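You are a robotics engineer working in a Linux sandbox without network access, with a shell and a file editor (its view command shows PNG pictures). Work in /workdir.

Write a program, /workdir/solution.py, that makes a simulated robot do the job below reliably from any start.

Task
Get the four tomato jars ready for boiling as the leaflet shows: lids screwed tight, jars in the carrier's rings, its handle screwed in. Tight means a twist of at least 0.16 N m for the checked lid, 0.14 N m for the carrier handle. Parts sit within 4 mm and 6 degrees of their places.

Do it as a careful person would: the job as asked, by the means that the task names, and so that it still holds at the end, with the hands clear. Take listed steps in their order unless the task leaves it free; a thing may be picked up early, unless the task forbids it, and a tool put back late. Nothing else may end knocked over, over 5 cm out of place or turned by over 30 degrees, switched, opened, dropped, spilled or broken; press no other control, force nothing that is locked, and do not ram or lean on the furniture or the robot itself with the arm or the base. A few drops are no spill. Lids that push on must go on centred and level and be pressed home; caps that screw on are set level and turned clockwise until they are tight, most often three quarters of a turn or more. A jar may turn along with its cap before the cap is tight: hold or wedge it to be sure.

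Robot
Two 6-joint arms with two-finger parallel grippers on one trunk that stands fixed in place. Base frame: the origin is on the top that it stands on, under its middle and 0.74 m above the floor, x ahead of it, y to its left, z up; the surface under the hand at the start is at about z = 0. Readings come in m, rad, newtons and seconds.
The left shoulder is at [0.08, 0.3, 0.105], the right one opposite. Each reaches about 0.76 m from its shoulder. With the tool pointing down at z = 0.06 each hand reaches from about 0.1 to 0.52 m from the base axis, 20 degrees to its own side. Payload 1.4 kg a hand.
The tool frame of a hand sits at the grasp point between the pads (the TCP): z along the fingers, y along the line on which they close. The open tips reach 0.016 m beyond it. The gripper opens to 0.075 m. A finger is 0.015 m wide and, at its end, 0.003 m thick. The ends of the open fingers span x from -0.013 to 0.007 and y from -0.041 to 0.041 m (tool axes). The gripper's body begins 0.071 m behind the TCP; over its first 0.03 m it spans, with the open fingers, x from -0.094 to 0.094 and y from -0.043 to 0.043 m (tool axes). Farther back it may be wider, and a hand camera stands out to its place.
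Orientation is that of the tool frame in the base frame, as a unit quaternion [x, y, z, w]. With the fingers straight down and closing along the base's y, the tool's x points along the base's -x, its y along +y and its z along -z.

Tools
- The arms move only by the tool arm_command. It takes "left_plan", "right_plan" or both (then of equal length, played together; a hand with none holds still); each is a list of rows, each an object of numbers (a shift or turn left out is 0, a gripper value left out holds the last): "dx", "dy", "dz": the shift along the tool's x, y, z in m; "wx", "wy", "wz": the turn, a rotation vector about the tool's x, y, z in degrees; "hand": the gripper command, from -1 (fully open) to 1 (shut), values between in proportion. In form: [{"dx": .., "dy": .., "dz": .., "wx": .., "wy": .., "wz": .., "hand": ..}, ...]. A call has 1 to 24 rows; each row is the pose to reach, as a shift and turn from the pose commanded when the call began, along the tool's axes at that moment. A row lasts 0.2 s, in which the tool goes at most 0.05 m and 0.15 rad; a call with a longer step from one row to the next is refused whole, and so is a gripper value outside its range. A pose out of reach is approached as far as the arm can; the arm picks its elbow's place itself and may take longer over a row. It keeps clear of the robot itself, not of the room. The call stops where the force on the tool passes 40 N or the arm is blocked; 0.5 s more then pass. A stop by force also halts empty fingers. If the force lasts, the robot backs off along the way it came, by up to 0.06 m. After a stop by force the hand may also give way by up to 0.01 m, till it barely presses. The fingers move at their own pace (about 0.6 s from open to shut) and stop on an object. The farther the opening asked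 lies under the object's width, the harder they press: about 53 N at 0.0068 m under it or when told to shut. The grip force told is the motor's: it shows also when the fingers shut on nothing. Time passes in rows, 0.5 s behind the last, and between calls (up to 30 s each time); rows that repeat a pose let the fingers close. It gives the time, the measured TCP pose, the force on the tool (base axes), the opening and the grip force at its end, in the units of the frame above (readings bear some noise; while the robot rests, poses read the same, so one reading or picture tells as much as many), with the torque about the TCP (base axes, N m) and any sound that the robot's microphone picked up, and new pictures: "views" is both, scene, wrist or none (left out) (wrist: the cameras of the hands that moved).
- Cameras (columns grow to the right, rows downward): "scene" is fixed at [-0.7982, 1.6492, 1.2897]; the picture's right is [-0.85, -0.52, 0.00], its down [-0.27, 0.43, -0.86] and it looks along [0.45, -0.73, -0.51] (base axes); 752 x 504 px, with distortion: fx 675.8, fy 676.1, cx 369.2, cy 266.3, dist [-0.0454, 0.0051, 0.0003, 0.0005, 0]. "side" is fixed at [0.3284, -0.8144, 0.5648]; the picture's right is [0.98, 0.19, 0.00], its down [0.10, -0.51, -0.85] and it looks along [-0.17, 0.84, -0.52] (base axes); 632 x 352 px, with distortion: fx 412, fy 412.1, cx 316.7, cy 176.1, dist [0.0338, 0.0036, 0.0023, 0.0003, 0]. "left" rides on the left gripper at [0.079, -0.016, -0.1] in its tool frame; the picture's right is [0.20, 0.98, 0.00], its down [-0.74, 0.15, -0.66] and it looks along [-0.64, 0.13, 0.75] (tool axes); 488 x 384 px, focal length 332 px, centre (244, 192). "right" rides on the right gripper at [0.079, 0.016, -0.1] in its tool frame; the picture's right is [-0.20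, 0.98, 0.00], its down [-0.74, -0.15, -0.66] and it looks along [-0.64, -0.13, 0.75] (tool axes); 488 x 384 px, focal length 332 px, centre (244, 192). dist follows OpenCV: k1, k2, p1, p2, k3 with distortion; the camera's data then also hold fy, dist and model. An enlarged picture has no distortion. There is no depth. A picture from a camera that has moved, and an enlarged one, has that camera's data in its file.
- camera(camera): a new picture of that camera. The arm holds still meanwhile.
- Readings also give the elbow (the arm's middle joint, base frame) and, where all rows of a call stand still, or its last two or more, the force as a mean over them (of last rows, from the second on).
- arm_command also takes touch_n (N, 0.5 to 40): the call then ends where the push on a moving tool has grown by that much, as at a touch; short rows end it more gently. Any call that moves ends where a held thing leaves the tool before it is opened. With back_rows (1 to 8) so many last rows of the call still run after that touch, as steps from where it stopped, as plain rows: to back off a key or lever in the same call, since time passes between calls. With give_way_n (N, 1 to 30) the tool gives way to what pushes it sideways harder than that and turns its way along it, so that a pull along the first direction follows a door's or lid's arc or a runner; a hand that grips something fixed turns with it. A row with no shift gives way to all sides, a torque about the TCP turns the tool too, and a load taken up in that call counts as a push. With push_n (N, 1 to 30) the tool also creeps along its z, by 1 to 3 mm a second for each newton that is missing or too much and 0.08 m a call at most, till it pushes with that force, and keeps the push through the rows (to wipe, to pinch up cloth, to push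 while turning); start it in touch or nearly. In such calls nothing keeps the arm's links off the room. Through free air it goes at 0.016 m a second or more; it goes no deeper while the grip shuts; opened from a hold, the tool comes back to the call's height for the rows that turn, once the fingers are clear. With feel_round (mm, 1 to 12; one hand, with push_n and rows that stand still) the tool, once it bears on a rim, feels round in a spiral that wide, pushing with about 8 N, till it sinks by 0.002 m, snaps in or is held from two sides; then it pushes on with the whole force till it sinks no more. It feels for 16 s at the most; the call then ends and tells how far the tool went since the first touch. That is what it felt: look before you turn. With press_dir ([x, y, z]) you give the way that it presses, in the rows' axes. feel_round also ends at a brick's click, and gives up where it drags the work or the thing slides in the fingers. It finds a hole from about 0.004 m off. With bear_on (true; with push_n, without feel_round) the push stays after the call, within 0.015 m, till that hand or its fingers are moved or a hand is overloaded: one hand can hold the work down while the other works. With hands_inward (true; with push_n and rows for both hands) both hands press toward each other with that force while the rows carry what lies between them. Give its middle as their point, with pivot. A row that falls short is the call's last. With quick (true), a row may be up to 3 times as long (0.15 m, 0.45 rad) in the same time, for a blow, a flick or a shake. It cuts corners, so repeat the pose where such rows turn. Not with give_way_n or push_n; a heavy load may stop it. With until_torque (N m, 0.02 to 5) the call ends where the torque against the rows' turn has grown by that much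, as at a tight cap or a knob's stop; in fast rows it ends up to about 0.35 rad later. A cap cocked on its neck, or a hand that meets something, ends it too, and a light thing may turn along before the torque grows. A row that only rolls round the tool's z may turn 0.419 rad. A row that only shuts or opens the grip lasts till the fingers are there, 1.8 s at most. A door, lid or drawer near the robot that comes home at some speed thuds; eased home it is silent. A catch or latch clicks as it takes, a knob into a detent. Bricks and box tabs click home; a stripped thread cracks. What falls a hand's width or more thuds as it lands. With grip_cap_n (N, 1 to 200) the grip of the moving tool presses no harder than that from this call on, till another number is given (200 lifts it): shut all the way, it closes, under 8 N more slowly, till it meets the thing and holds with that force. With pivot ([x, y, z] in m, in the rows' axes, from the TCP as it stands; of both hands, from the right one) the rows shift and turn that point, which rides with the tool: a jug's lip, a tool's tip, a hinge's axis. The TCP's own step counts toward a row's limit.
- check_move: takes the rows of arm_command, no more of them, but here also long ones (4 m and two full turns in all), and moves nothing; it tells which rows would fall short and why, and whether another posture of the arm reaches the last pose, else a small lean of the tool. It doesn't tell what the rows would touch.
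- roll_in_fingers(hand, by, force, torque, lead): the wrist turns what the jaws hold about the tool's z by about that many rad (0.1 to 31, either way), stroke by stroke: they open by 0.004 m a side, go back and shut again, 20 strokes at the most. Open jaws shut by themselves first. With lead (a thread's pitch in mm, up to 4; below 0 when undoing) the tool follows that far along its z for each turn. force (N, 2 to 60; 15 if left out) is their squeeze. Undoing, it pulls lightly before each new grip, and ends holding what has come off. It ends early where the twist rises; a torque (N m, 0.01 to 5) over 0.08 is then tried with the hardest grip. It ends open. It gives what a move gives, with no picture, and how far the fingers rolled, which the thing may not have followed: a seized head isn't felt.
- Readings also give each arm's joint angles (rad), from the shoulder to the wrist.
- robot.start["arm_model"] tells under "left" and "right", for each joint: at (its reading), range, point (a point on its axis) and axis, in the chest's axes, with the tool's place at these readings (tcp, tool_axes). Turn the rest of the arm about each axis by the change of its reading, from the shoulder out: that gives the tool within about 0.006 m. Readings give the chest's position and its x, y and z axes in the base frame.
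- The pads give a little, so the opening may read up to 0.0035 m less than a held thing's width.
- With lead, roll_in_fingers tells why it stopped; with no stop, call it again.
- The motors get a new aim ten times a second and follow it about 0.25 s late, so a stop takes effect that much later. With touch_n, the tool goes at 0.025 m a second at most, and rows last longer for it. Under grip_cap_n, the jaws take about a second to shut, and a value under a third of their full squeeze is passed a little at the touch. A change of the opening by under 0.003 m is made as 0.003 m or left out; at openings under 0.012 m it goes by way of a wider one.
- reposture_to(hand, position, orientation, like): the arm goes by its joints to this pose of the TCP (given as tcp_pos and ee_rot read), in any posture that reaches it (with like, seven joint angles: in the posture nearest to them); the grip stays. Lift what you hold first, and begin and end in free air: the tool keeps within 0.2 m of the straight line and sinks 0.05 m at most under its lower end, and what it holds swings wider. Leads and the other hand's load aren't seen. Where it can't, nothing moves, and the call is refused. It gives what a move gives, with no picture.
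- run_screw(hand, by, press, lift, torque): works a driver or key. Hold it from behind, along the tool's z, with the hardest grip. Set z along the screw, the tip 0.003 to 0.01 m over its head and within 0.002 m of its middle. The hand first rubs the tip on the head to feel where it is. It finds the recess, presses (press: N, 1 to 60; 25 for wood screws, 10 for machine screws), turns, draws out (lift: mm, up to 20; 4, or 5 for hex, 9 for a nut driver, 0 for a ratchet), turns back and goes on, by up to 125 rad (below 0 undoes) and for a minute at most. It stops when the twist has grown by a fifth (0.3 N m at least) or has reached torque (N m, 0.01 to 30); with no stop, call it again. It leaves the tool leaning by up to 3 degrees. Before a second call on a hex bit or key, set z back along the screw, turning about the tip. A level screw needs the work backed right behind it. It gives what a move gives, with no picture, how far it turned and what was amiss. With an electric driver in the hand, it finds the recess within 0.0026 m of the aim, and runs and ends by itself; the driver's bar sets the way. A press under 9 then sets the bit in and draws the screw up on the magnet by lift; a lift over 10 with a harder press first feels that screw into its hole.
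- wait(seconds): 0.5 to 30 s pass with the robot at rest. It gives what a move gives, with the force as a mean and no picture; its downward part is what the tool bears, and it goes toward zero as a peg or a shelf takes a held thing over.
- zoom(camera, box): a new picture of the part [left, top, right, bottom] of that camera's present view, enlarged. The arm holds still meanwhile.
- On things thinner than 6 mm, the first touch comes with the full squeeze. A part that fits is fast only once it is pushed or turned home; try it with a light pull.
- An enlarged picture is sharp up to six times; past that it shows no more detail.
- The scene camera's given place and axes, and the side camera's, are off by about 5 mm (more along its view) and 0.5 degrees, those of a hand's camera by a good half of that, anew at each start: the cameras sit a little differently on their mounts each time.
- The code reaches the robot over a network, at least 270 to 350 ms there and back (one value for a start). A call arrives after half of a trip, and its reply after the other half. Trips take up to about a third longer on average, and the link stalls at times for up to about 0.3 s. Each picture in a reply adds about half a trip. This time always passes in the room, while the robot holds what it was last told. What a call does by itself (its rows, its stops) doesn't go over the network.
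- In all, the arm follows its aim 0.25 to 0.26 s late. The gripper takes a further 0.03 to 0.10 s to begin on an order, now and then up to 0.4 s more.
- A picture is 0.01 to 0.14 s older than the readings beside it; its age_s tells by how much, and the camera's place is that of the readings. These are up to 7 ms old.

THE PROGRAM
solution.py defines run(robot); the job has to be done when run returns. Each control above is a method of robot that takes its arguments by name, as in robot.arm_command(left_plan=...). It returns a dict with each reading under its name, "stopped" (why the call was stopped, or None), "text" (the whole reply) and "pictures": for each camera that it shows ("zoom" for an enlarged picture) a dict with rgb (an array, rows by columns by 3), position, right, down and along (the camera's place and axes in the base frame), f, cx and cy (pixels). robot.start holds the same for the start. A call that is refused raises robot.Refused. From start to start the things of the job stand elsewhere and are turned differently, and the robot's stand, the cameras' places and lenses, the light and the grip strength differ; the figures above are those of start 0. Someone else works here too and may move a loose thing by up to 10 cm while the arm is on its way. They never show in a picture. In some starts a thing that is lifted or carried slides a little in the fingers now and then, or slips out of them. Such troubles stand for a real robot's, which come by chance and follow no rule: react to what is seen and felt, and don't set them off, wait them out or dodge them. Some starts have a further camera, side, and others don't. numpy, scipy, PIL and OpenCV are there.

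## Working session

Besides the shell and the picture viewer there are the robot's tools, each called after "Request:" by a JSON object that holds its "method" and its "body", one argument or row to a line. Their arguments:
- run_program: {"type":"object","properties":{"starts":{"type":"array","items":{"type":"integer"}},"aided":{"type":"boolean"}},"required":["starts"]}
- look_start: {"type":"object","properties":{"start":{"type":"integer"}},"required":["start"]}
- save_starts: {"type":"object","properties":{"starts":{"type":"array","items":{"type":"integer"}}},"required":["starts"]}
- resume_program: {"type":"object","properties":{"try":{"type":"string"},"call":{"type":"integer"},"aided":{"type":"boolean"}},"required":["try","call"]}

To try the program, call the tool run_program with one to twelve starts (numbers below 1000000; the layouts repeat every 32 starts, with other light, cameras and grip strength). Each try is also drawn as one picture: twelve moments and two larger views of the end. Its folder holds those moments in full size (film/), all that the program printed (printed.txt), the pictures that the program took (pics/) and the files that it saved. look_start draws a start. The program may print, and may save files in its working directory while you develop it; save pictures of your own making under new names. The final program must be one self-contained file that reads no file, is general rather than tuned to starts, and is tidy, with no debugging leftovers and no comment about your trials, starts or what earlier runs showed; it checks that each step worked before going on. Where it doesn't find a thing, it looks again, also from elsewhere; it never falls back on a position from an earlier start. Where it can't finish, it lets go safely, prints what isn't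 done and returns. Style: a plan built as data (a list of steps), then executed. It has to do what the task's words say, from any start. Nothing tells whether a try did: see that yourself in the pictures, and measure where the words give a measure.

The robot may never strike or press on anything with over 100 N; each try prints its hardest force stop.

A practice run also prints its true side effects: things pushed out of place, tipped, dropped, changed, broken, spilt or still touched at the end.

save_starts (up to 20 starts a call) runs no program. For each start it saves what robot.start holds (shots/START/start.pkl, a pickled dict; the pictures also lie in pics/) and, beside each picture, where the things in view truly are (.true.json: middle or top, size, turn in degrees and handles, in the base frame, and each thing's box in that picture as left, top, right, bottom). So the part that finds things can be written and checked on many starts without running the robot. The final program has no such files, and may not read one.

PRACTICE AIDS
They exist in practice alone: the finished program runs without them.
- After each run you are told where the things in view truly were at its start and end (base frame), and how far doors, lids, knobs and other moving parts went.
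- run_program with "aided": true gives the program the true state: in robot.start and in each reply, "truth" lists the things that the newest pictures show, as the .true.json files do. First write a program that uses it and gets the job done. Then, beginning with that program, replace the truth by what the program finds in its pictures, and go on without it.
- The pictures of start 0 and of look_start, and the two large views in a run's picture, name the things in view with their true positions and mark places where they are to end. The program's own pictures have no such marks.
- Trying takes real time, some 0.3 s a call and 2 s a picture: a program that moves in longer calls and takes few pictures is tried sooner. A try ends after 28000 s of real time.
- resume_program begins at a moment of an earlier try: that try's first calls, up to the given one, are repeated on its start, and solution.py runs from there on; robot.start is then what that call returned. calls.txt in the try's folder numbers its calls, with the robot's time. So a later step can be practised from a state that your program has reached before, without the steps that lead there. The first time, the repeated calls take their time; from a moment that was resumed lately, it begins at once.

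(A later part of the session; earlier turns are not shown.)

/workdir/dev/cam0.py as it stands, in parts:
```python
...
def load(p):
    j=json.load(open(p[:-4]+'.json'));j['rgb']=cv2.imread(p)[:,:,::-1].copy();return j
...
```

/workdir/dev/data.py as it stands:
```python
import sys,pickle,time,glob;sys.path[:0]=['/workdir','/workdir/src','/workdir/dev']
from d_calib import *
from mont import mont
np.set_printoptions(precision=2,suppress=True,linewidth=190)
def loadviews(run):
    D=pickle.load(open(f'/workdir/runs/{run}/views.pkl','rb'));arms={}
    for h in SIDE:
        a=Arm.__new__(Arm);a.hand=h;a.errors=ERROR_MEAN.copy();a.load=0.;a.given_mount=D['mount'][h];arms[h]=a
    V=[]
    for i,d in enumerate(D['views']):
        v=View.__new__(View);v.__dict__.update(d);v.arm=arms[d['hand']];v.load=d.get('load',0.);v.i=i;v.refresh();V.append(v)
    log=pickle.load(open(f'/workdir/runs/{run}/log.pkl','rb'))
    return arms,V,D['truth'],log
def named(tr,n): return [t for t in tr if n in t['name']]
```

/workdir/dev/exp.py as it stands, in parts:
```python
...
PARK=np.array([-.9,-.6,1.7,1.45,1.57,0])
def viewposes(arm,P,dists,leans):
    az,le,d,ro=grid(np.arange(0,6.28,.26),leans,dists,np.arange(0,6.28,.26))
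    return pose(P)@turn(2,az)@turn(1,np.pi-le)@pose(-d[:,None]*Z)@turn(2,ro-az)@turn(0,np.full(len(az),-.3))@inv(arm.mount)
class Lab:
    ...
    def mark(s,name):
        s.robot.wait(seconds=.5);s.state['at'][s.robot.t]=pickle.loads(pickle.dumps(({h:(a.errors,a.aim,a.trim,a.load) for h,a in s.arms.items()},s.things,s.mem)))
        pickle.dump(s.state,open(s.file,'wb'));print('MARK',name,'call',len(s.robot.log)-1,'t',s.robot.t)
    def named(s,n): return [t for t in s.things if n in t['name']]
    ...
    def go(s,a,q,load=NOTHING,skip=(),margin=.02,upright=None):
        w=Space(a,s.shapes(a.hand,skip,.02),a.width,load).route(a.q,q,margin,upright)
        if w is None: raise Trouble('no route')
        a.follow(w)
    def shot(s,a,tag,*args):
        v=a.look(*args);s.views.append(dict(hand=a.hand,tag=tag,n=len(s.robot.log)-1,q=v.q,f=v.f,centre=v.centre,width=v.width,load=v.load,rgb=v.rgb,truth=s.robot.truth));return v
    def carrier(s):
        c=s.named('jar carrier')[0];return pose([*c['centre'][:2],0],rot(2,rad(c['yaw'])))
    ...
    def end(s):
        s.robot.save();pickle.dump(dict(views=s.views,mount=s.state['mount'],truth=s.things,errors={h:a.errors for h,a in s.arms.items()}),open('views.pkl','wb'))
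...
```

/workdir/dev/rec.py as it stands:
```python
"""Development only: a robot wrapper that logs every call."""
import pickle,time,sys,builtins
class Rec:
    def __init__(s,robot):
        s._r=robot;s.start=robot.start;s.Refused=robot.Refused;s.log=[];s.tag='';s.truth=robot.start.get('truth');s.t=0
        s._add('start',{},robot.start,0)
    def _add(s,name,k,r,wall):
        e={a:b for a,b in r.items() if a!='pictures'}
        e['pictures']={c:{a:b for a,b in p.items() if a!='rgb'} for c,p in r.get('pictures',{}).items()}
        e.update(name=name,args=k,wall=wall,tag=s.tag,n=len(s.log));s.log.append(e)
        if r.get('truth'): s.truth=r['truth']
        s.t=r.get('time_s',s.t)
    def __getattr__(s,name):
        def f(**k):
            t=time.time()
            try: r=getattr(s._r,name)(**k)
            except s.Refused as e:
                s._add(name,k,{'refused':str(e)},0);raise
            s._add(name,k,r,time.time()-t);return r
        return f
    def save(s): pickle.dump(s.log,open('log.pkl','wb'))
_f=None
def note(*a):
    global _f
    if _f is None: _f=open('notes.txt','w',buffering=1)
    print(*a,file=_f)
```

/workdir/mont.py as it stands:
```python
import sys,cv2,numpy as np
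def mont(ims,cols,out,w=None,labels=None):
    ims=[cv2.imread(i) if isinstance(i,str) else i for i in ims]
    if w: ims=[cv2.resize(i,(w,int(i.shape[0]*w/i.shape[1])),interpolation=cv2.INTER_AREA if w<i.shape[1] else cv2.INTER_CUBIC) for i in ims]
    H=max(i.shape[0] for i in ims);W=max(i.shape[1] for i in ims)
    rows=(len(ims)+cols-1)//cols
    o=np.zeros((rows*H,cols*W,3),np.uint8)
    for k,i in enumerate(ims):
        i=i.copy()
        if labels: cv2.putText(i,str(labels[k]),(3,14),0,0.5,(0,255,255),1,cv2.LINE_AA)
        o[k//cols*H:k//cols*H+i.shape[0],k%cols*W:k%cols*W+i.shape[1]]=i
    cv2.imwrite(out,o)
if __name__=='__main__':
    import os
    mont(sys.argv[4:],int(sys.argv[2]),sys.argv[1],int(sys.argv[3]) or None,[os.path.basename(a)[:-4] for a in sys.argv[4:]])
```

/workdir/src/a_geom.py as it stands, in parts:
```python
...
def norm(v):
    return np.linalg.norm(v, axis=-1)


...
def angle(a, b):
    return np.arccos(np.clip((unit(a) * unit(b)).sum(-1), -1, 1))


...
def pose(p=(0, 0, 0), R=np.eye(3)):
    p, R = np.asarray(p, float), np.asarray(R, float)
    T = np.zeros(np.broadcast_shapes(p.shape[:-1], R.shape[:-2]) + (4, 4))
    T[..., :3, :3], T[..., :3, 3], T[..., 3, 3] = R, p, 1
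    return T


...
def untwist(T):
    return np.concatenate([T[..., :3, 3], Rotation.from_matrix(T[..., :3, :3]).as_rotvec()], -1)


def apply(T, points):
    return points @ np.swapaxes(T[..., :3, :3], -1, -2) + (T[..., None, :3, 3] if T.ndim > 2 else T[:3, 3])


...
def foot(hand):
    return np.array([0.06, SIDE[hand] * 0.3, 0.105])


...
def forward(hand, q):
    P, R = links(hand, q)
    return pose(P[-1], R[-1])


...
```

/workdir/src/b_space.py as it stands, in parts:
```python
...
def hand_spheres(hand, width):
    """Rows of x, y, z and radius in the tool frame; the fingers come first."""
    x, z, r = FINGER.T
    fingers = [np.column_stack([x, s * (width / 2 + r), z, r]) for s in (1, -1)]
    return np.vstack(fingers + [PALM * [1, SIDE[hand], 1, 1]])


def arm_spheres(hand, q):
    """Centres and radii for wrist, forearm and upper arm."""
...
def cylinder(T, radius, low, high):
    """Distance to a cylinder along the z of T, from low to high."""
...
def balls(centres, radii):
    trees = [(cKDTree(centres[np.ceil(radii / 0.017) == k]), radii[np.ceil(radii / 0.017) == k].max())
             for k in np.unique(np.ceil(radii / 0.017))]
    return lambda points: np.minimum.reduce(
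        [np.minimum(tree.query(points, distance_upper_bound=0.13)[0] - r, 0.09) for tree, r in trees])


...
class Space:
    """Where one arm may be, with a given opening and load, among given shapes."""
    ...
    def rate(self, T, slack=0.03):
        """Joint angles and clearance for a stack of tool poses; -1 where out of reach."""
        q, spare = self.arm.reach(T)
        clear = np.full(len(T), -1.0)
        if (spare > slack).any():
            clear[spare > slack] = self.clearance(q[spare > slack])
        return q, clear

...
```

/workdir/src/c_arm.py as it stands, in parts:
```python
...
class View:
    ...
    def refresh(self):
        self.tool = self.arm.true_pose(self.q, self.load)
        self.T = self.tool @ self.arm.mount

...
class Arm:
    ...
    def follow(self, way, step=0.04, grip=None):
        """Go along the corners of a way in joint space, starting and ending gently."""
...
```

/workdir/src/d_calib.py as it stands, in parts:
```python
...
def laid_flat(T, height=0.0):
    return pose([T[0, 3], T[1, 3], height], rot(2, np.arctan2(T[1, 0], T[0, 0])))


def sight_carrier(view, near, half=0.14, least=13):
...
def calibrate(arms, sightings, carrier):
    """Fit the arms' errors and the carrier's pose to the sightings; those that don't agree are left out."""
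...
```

```bash
cd /workdir; cat > dev/collect2.py <<'E'
"""Development only: survey and calibration as in the final program, then close-ups of the true things."""
from exp import *
SURVEY=np.array([[-1.9,-0.73,1.79,1.45,1.25,1.95],[-1.49,-0.47,1.77,1.4,0.98,1.73],[-1.19,-0.68,1.83,1.41,0.95,1.76],[-0.84,-0.8,2.12,1.39,0.92,1.66],
 [-0.7,-0.35,1.77,1.28,1.38,1.59],[0.04,-0.21,1.54,1.36,0.99,1.55],[0.3,-0.52,1.72,1.31,1.02,1.81],[0.46,-0.01,1.69,0.96,0.82,1.85],[0.53,-0.32,1.72,1.42,1.13,1.22]])
class Lab2(Lab):
    mapped=False
    def shapes(s,h,skip=(),low=0.0):
        if s.mapped: return Lab.shapes(s,h,skip,low)
        o=s.arms[OTHER[h]];c,r=arm_spheres(o.hand,o.q);S=hand_spheres(o.hand,o.width)
        return [lambda p:np.maximum(p[...,2]-.1,.135-norm(p[...,:2]-foot(h)[:2])),box(pose([.44,0,0],rot(1,.45)),[0,-.4,-.1],[.3,.4,.3]),cylinder(pose(foot(o.hand)),.065,-.1,.04),balls(np.r_[c,apply(o.T,S[:,:3])],np.r_[r,S[:,3]])]+MAST
    def calib(s):
        if not s.named('leaflet'): s.things.append(dict(name='leaflet',centre=[.595,.127,0]))
        for h,a in s.arms.items():
            q=a.q;q[1]-=.35;a.follow([a.q,q]);s.go(a,PARK)
        S=[];t0=time.process_time()
        for h,a in s.arms.items():
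            for q in SURVEY:
                s.go(a,q,margin=.03);v=s.shot(a,'survey')
                if q[0]>0:
                    g=sight_carrier(v,[.3,0],.28)
                    if g: S.append(g)
            s.go(a,PARK)
        C0=s.carrier();err=lambda C:((untwist(inv(C0)@C)[[0,1,5]]*[1e3,1e3,57.3]+[0,0,90])%[1e4,1e4,180]-[0,0,90]+[5e3,5e3,0])%[1e4,1e4,1e4]-[5e3,5e3,0]
        msg=f'survey {[g.view.arm.hand[0] for g in S]} t {s.robot.t:.0f}'
        C=laid_flat(max(S,key=lambda g:g.holes.sum()).carrier(C0)) if S else C0
        if S: C,S=calibrate(list(s.arms.values()),S,C);msg+=f' {untwist(inv(C0)@C)[[0,1,5]]*[1e3,1e3,57]}'
        for h,a in s.arms.items():
            sp=Space(a,s.shapes(h));q,c=sp.rate(viewposes(a,C[:3,3],[.27,.32,.38],[.1,.3,.5,.65]),.06);q=q[c>.03];ch=[]
            for k in range(8):
                d=np.min([norm((q-p)*[1,1,1,1,1,.5]) for p in ch],0) if ch else q[:,5]
                ch.append(q[np.argmax(d)])
            for p in sorted(ch,key=lambda p:-p[5]):
                try: s.go(a,p,margin=.025)
                except Trouble as e: msg+=' noroute';continue
                g=sight_carrier(s.shot(a,'calib',C[:3,3],.115),C[:3,3])
                if g: S.append(g)
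            s.go(a,PARK,margin=.025)
        n=len(S);C2,S=calibrate(list(s.arms.values()),S,C);print(msg,'calib',n,len(S),untwist(inv(C0)@C2)[[0,1,5]]*[1e3,1e3,57],'cpu %.0f'%(time.process_time()-t0))
        s.mem['C']=C2;s.mapped=True;s.mark('calib')
def run(robot):
    L=Lab2(robot);L.mapped=True;rng=np.random.default_rng(1)
    try:
        for h,a in L.arms.items():
            sp=Space(a,L.shapes(h,low=.035))
            for t in L.things:
                if t['name'] in('tomato jar','checked lid','carrier handle') and (t['name']=='tomato jar')==(h=='left'):
                    if t['tilt']<5 and rng.uniform()<.6: continue
                    P=np.array(t['centre']);q,c=sp.rate(viewposes(a,P,[.2,.24],[.15,.35,.55]),.06);q=q[c>.025]
                    for k in range(2):
                        if not len(q): note('no view',t);break
                        i=np.argmin(norm((q-a.q))+rng.uniform(0,1,len(q)))
                        try: L.go(a,q[i]);L.shot(a,t['name'])
                        except Trouble as e: note(e)
                        cp=(forward(h,q)@a.mount)[:,:3,3];q=q[angle(cp-P,cp[i]-P)>.55]
            L.go(a,PARK)
    except Exception: print(traceback.format_exc()[-500:])
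    L.end()
E
cat > solution.py <<'E'
import sys;sys.path[:0]=['/workdir/src','/workdir/dev']
from collect2 import run
E
df -h /workdir | tail -1; du -sh runs
```

```text
/dev/vda        252G  2.0G   80G   3% /
449M	runs
```

Request:
{"method": "run_program", "body": {
  "starts": [0,6,8,16,20,24,27,29],
  "aided": true
}}

```text
start 0: the program ran to its end; ended at 178 s after 97 calls; force stops 0; side effects: none; picture: runs/013_start0/film.png
truly, at the start (base frame, m): jar carrier middle [0.359, -0.011, 0.016], turned 177.0 degrees; tomato jar middle [0.298, 0.337, 0.051], turned -133.0 degrees; tomato jar middle [0.238, 0.196, 0.051], turned 99.0 degrees; tomato jar middle [0.414, 0.372, 0.051], turned 43.0 degrees; tomato jar middle [0.446, 0.115, 0.027], turned 2.0 degrees; checked lid middle [0.252, -0.179, 0.016], turned -90.0 degrees; checked lid middle [0.15, -0.223, 0.006], turned 98.0 degrees; checked lid middle [0.382, -0.17, 0.016], turned -123.0 degrees; checked lid middle [0.305, -0.278, 0.016], turned 177.0 degrees; carrier handle middle [0.459, -0.258, 0.02], turned -143.0 degrees; jar board middle [0.331, 0.28, 0.005], turned -86.0 degrees; lid board middle [0.337, -0.229, 0.011], turned -90.0 degrees; trivet base middle [0.575, 0.367, 0.011], turned -90.0 degrees; preserves leaflet middle [0.595, 0.027, 0.133], turned -90.0 degrees; stave board middle [0.215, 0.317, -0.252], turned -90.0 degrees
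truly, at the end (base frame, m): jar carrier middle [0.359, -0.011, 0.016], turned 177.0 degrees; tomato jar middle [0.298, 0.337, 0.051], turned -133.0 degrees; tomato jar middle [0.238, 0.196, 0.051], turned 99.0 degrees; tomato jar middle [0.414, 0.372, 0.051], turned 43.0 degrees; tomato jar middle [0.446, 0.115, 0.027], turned 2.0 degrees; checked lid middle [0.252, -0.179, 0.016], turned -90.0 degrees; checked lid middle [0.15, -0.223, 0.006], turned 98.0 degrees; checked lid middle [0.382, -0.17, 0.016], turned -123.0 degrees; checked lid middle [0.305, -0.278, 0.016], turned 177.0 degrees; carrier handle middle [0.459, -0.258, 0.02], turned -143.0 degrees; jar board middle [0.331, 0.28, 0.005], turned -86.0 degrees; lid board middle [0.337, -0.229, 0.011], turned -90.0 degrees
survey ['l', 'l', 'r', 'r', 'r', 'r'] t 71 [-1.16 -1.64 -0.11] calib 22 22 [ 0.09 -0.17  0.16] cpu 4
MARK calib call 79 t 146.9

start 6: the program ran to its end; ended at 188 s after 99 calls; force stops 0; side effects: none; picture: runs/013_start6/film.png
truly, at the start (base frame, m): jar carrier middle [0.295, 0.016, 0.016], turned 179.0 degrees; tomato jar middle [0.425, 0.338, 0.051], turned -32.0 degrees; tomato jar middle [0.336, 0.135, 0.029], turned -164.0 degrees; tomato jar middle [0.146, 0.295, 0.028], turned -94.0 degrees; tomato jar middle [0.306, 0.285, 0.051], turned -90.0 degrees; checked lid middle [0.214, -0.149, 0.016], turned -121.0 degrees; checked lid middle [0.223, -0.24, 0.016], turned 63.0 degrees; checked lid middle [0.44, -0.133, 0.016], turned 158.0 degrees; checked lid middle [0.447, -0.304, 0.015], turned -14.0 degrees; carrier handle middle [0.357, -0.254, 0.024], turned -40.0 degrees; jar board middle [0.344, 0.278, 0.005], turned -89.0 degrees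; lid board middle [0.336, -0.212, 0.011], turned -94.0 degrees; trivet base middle [0.575, 0.367, 0.011], turned -90.0 degrees; preserves leaflet middle [0.595, 0.043, 0.133], turned -90.0 degrees
truly, at the end (base frame, m): jar carrier middle [0.295, 0.016, 0.016], turned 179.0 degrees; tomato jar middle [0.425, 0.338, 0.051], turned -32.0 degrees; tomato jar middle [0.336, 0.135, 0.029], turned -164.0 degrees; tomato jar middle [0.146, 0.295, 0.028], turned -94.0 degrees; tomato jar middle [0.306, 0.285, 0.051], turned -90.0 degrees; checked lid middle [0.214, -0.149, 0.016], turned -121.0 degrees; checked lid middle [0.223, -0.24, 0.016], turned 63.0 degrees; checked lid middle [0.44, -0.133, 0.016], turned 158.0 degrees; checked lid middle [0.447, -0.304, 0.015], turned -14.0 degrees; carrier handle middle [0.357, -0.254, 0.024], turned -40.0 degrees; jar board middle [0.344, 0.278, 0.005], turned -89.0 degrees; lid board middle [0.336, -0.212, 0.011], turned -94.0 degrees
survey ['l', 'l', 'l', 'l', 'r', 'r', 'r'] t 72 [ 1.84 -1.13 -0.29] calib 23 23 [-0.24 -0.48 -0.08] cpu 5
MARK calib call 81 t 155.4

start 8: the program ran to its end; ended at 199 s after 102 calls; force stops 0; side effects: none; picture: runs/013_start8/film.png
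truly, at the start (base frame, m): jar carrier middle [0.328, 0.134, 0.016], turned -86.0 degrees; tomato jar middle [0.252, 0.469, 0.051], turned -118.0 degrees; tomato jar middle [0.206, 0.357, 0.051], turned 138.0 degrees; tomato jar middle [0.384, 0.386, 0.051], turned 58.0 degrees; tomato jar middle [0.351, 0.288, 0.051], turned -145.0 degrees; checked lid middle [0.363, -0.22, 0.015], turned -111.0 degrees; checked lid middle [0.151, -0.105, 0.006], turned -136.0 degrees; checked lid middle [0.426, -0.023, 0.016], turned 87.0 degrees; checked lid middle [0.46, -0.186, 0.016], turned 101.0 degrees; carrier handle middle [0.334, -0.01, 0.024], turned 79.0 degrees; jar board middle [0.3, 0.363, 0.005], turned -97.0 degrees; lid board middle [0.346, -0.116, 0.011], turned -86.0 degrees; preserves leaflet middle [0.595, 0.127, 0.133], turned -90.0 degrees; trivet base middle [0.575, 0.467, 0.011], turned -90.0 degrees
truly, at the end (base frame, m): jar carrier middle [0.328, 0.134, 0.016], turned -86.0 degrees; tomato jar middle [0.252, 0.469, 0.051], turned -118.0 degrees; tomato jar middle [0.206, 0.357, 0.051], turned 138.0 degrees; tomato jar middle [0.384, 0.386, 0.051], turned 58.0 degrees; tomato jar middle [0.351, 0.288, 0.051], turned -145.0 degrees; checked lid middle [0.363, -0.22, 0.015], turned -111.0 degrees; checked lid middle [0.151, -0.105, 0.006], turned -136.0 degrees; checked lid middle [0.426, -0.023, 0.016], turned 87.0 degrees; checked lid middle [0.46, -0.186, 0.016], turned 101.0 degrees; carrier handle middle [0.334, -0.01, 0.024], turned 79.0 degrees; jar board middle [0.3, 0.363, 0.005], turned -97.0 degrees; lid board middle [0.346, -0.116, 0.011], turned -86.0 degrees
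survey ['l', 'l', 'r', 'r'] t 74 [ 0.7  -1.47  0.41] calib 20 20 [0.47 0.26 0.18] cpu 4
MARK calib call 80 t 157.0

start 16: the program ran to its end; ended at 190 s after 101 calls; force stops 0; side effects: none; picture: runs/013_start16/film.png
truly, at the start (base frame, m): jar carrier middle [0.383, 0.136, 0.016], turned -4.0 degrees; tomato jar middle [0.211, 0.395, 0.051], turned 21.0 degrees; tomato jar middle [0.265, 0.297, 0.051], turned 95.0 degrees; tomato jar middle [0.337, 0.541, 0.028], turned 4.0 degrees; tomato jar middle [0.352, 0.317, 0.051], turned 64.0 degrees; checked lid middle [0.272, -0.014, 0.013], turned -161.0 degrees; checked lid middle [0.212, -0.156, 0.016], turned -28.0 degrees; checked lid middle [0.415, -0.019, 0.015], turned 148.0 degrees; checked lid middle [0.35, -0.181, 0.016], turned 51.0 degrees; carrier handle middle [0.199, -0.025, 0.014], turned -122.0 degrees; jar board middle [0.327, 0.379, 0.005], turned -90.0 degrees; lid board middle [0.335, -0.123, 0.011], turned -90.0 degrees; preserves leaflet middle [0.595, 0.127, 0.133], turned -90.0 degrees; trivet base middle [0.575, 0.467, 0.011], turned -90.0 degrees
truly, at the end (base frame, m): jar carrier middle [0.383, 0.136, 0.016], turned -4.0 degrees; tomato jar middle [0.211, 0.395, 0.051], turned 21.0 degrees; tomato jar middle [0.265, 0.297, 0.051], turned 95.0 degrees; tomato jar middle [0.337, 0.541, 0.028], turned 4.0 degrees; tomato jar middle [0.352, 0.317, 0.051], turned 64.0 degrees; checked lid middle [0.272, -0.014, 0.013], turned -161.0 degrees; checked lid middle [0.212, -0.156, 0.016], turned -28.0 degrees; checked lid middle [0.415, -0.019, 0.015], turned 148.0 degrees; checked lid middle [0.35, -0.181, 0.016], turned 51.0 degrees; carrier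 handle middle [0.199, -0.025, 0.014], turned -122.0 degrees; jar board middle [0.327, 0.379, 0.005], turned -90.0 degrees; lid board middle [0.335, -0.123, 0.011], turned -90.0 degrees
survey ['r', 'r'] t 71 [ 4.24 -1.98 -0.77] calib 18 18 [ 0.66 -0.04 -0.3 ] cpu 5
MARK calib call 79 t 149.6

start 20: the program ran to its end; ended at 182 s after 97 calls; force stops 0; side effects: none; picture: runs/013_start20/film.png
truly, at the start (base frame, m): jar carrier middle [0.237, -0.098, 0.016], turned -84.0 degrees; tomato jar middle [0.226, 0.243, 0.051], turned 41.0 degrees; tomato jar middle [0.149, 0.028, 0.027], turned 132.0 degrees; tomato jar middle [0.339, 0.339, 0.027], turned 0.0 degrees; tomato jar middle [0.335, 0.201, 0.051], turned 174.0 degrees; checked lid middle [0.202, -0.274, 0.014], turned -20.0 degrees; checked lid middle [0.284, -0.424, 0.016], turned -8.0 degrees; checked lid middle [0.33, -0.287, 0.016], turned 61.0 degrees; checked lid middle [0.432, -0.408, 0.016], turned -77.0 degrees; carrier handle middle [0.423, -0.255, 0.019], turned 159.0 degrees; lid board middle [0.34, -0.329, 0.011], turned -89.0 degrees; jar board middle [0.335, 0.177, 0.005], turned -90.0 degrees; trivet base middle [0.575, 0.267, 0.011], turned -90.0 degrees; preserves leaflet middle [0.591, -0.095, 0.133], turned -92.0 degrees
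truly, at the end (base frame, m): jar carrier middle [0.237, -0.098, 0.016], turned -84.0 degrees; tomato jar middle [0.226, 0.243, 0.051], turned 41.0 degrees; tomato jar middle [0.149, 0.028, 0.027], turned 132.0 degrees; tomato jar middle [0.339, 0.339, 0.027], turned 0.0 degrees; tomato jar middle [0.335, 0.201, 0.051], turned 174.0 degrees; checked lid middle [0.202, -0.274, 0.014], turned -20.0 degrees; checked lid middle [0.284, -0.424, 0.016], turned -8.0 degrees; checked lid middle [0.33, -0.287, 0.016], turned 61.0 degrees; checked lid middle [0.432, -0.408, 0.016], turned -77.0 degrees; carrier handle middle [0.423, -0.255, 0.019], turned 159.0 degrees; lid board middle [0.34, -0.329, 0.011], turned -89.0 degrees; jar board middle [0.335, 0.177, 0.005], turned -90.0 degrees
survey ['l', 'l', 'r'] t 71 [ 0.54 -0.21  0.04] calib 19 19 [ 0.25  0.16 -0.  ] cpu 4
MARK calib call 79 t 149.7

start 24: the program ran to its end; ended at 191 s after 105 calls; force stops 0; side effects: none; picture: runs/013_start24/film.png
truly, at the start (base frame, m): jar carrier middle [0.24, 0.146, 0.016], turned -86.0 degrees; tomato jar middle [0.231, 0.463, 0.051], turned -155.0 degrees; tomato jar middle [0.226, 0.377, 0.051], turned 163.0 degrees; tomato jar middle [0.356, 0.466, 0.051], turned -32.0 degrees; tomato jar middle [0.415, 0.315, 0.051], turned -56.0 degrees; checked lid middle [0.291, -0.052, 0.016], turned 61.0 degrees; checked lid middle [0.155, -0.102, 0.006], turned 171.0 degrees; checked lid middle [0.388, -0.047, 0.016], turned 62.0 degrees; checked lid middle [0.345, -0.228, 0.016], turned 141.0 degrees; carrier handle middle [0.473, -0.21, 0.015], turned -31.0 degrees; lid board middle [0.341, -0.132, 0.011], turned -88.0 degrees; jar board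 middle [0.321, 0.403, 0.005], turned -96.0 degrees; trivet base middle [0.575, 0.467, 0.011], turned -90.0 degrees
truly, at the end (base frame, m): jar carrier middle [0.24, 0.146, 0.016], turned -86.0 degrees; tomato jar middle [0.231, 0.463, 0.051], turned -155.0 degrees; tomato jar middle [0.226, 0.377, 0.051], turned 163.0 degrees; tomato jar middle [0.356, 0.466, 0.051], turned -32.0 degrees; tomato jar middle [0.415, 0.315, 0.051], turned -56.0 degrees; checked lid middle [0.291, -0.052, 0.016], turned 61.0 degrees; checked lid middle [0.155, -0.102, 0.006], turned 171.0 degrees; checked lid middle [0.388, -0.047, 0.016], turned 62.0 degrees; checked lid middle [0.345, -0.228, 0.016], turned 141.0 degrees; carrier handle middle [0.473, -0.21, 0.015], turned -31.0 degrees; jar board middle [0.321, 0.403, 0.005], turned -96.0 degrees; lid board middle [0.341, -0.132, 0.011], turned -88.0 degrees
survey ['l', 'l', 'r'] t 72 [-0.55 -0.77  1.35] calib 19 19 [0.47 0.11 0.35] cpu 4
MARK calib call 79 t 145.9

start 27: the program ran to its end; ended at 190 s after 105 calls; force stops 0; side effects: none; picture: runs/013_start27/film.png
truly, at the start (base frame, m): jar carrier middle [0.239, 0.116, 0.016], turned 176.0 degrees; tomato jar middle [0.264, 0.544, 0.027], turned -177.0 degrees; tomato jar middle [0.207, 0.355, 0.051], turned 180.0 degrees; tomato jar middle [0.423, 0.42, 0.051], turned -86.0 degrees; tomato jar middle [0.385, 0.308, 0.051], turned 90.0 degrees; checked lid middle [0.216, -0.059, 0.016], turned 141.0 degrees; checked lid middle [0.059, -0.108, 0.006], turned 178.0 degrees; checked lid middle [0.352, -0.124, 0.016], turned 140.0 degrees; checked lid middle [0.37, -0.214, 0.016], turned 138.0 degrees; carrier handle middle [0.432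, -0.022, 0.019], turned 58.0 degrees; jar board middle [0.335, 0.377, 0.005], turned -90.0 degrees; lid board middle [0.335, -0.123, 0.011], turned -90.0 degrees; preserves leaflet middle [0.593, 0.152, 0.133], turned -90.0 degrees; trivet base middle [0.575, 0.467, 0.011], turned -90.0 degrees; oak stave middle [0.21, 0.32, -0.212], turned -90.0 degrees; oak stave middle [0.21, 0.384, -0.212], turned -90.0 degrees
truly, at the end (base frame, m): jar carrier middle [0.239, 0.116, 0.016], turned 176.0 degrees; tomato jar middle [0.264, 0.544, 0.027], turned -177.0 degrees; tomato jar middle [0.207, 0.355, 0.051], turned 180.0 degrees; tomato jar middle [0.423, 0.42, 0.051], turned -86.0 degrees; tomato jar middle [0.385, 0.308, 0.051], turned 90.0 degrees; checked lid middle [0.216, -0.059, 0.016], turned 141.0 degrees; checked lid middle [0.059, -0.108, 0.006], turned 178.0 degrees; checked lid middle [0.37, -0.214, 0.016], turned 138.0 degrees; carrier handle middle [0.432, -0.022, 0.019], turned 58.0 degrees; jar board middle [0.335, 0.377, 0.005], turned -90.0 degrees; lid board middle [0.335, -0.123, 0.011], turned -90.0 degrees
survey ['l', 'l', 'l', 'r'] t 71 [-1.15 -1.48  1.2 ] calib 20 20 [-0.03 -0.05  0.2 ] cpu 4
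MARK calib call 79 t 146.8

start 29: the program ran to its end; ended at 202 s after 108 calls; force stops 0; side effects: none; picture: runs/013_start29/film.png
truly, at the start (base frame, m): jar carrier middle [0.24, 0.095, 0.016], turned -87.0 degrees; tomato jar middle [0.144, 0.345, 0.028], turned 89.0 degrees; tomato jar middle [0.338, 0.379, 0.051], turned -171.0 degrees; tomato jar middle [0.443, 0.546, 0.027], turned -3.0 degrees; tomato jar middle [0.362, 0.213, 0.028], turned 178.0 degrees; checked lid middle [0.25, -0.073, 0.016], turned -90.0 degrees; checked lid middle [0.22, -0.21, 0.015], turned -97.0 degrees; checked lid middle [0.433, -0.131, 0.017], turned -121.0 degrees; checked lid middle [0.298, -0.177, 0.016], turned 18.0 degrees; carrier handle middle [0.435, -0.219, 0.019], turned -35.0 degrees; jar board middle [0.335, 0.377, 0.005], turned -90.0 degrees; lid board middle [0.335, -0.123, 0.011], turned -90.0 degrees; trivet base middle [0.575, 0.467, 0.011], turned -90.0 degrees; preserves leaflet middle [0.591, 0.099, 0.133], turned -88.0 degrees
truly, at the end (base frame, m): jar carrier middle [0.24, 0.095, 0.016], turned -87.0 degrees; tomato jar middle [0.144, 0.345, 0.028], turned 89.0 degrees; tomato jar middle [0.338, 0.379, 0.051], turned -171.0 degrees; tomato jar middle [0.443, 0.546, 0.027], turned -3.0 degrees; tomato jar middle [0.362, 0.213, 0.028], turned 178.0 degrees; checked lid middle [0.25, -0.073, 0.016], turned -90.0 degrees; checked lid middle [0.22, -0.21, 0.015], turned -97.0 degrees; checked lid middle [0.433, -0.131, 0.017], turned -121.0 degrees; checked lid middle [0.298, -0.177, 0.016], turned 18.0 degrees; carrier handle middle [0.435, -0.219, 0.019], turned -35.0 degrees; jar board middle [0.335,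 0.377, 0.005], turned -90.0 degrees; lid board middle [0.335, -0.123, 0.011], turned -90.0 degrees
survey ['l', 'l', 'l', 'r', 'r'] t 74 [ 0.75 -2.24 -0.17] calib 21 21 [-0.3   0.12 -0.08] cpu 4
MARK calib call 80 t 154.1
```

```bash
cd /workdir/dev; cat >> data.py <<'E'
def loadcal(run):
    """views with the arms' calibrated errors"""
    arms,V,tr,log=loadviews(run);D=pickle.load(open(f'/workdir/runs/{run}/views.pkl','rb'))
    for h,a in arms.items(): a.errors=D['errors'][h]
    for v in V: v.refresh()
    return arms,V,tr
RUNS=[f'013_start{s}' for s in (0,6,8,16,20,24,27,29)]
E
cat > t27.py <<'E'
from data import *
ims=[]
for run,idx in ((RUNS[1],(6,4,15,13)),(RUNS[4],(8,5,14,12)),(RUNS[7],(5,2,14,16))):
    arms,V,tr=loadcal(run);S=[v for v in V if v.tag=='survey']
    for h,a in arms.items():
        p=np.vstack([v.rgb[::3,::3].reshape(-1,3) for v in S if v.hand==h and v.q[0]>-.9]).astype(float);p=p[(p.max(1)<250)&(p.min(1)>120)];s=p[:,2]/p.sum(1);w=np.median(p[s>np.percentile(s,60)],0);a.white=w/w.mean();print(run,h,a.white,len(p))
    for i in idx:
        v=S[i];c=cv2.GaussianBlur(v.rgb.astype(np.float32),(0,0),.6)/v.arm.white;R,G,B=np.moveaxis(c,-1,0);s=R+G+B+25
        hue=np.degrees(np.arctan2(R-G,G-B));y=(G-B)/s;m=(R-2*G+B)/s
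        ims+=[v.rgb[...,::-1],cv2.applyColorMap(np.clip(y/.2*255,0,255).astype(np.uint8),cv2.COLORMAP_JET),cv2.applyColorMap(np.clip((m+.1)/.4*255,0,255).astype(np.uint8),cv2.COLORMAP_JET)]
mont(ims,6,'../v/a.png',325)
E
python3 t27.py
```

```text
013_start6 left [1.04 1.01 0.95] 23329
013_start6 right [1.01 1.01 0.98] 28076
013_start20 left [1.03 1.04 0.93] 28604
013_start20 right [1.03 1.02 0.95] 23893
013_start29 left [1.11 1.02 0.87] 14867
013_start29 right [1.07 1.04 0.89] 16274
```

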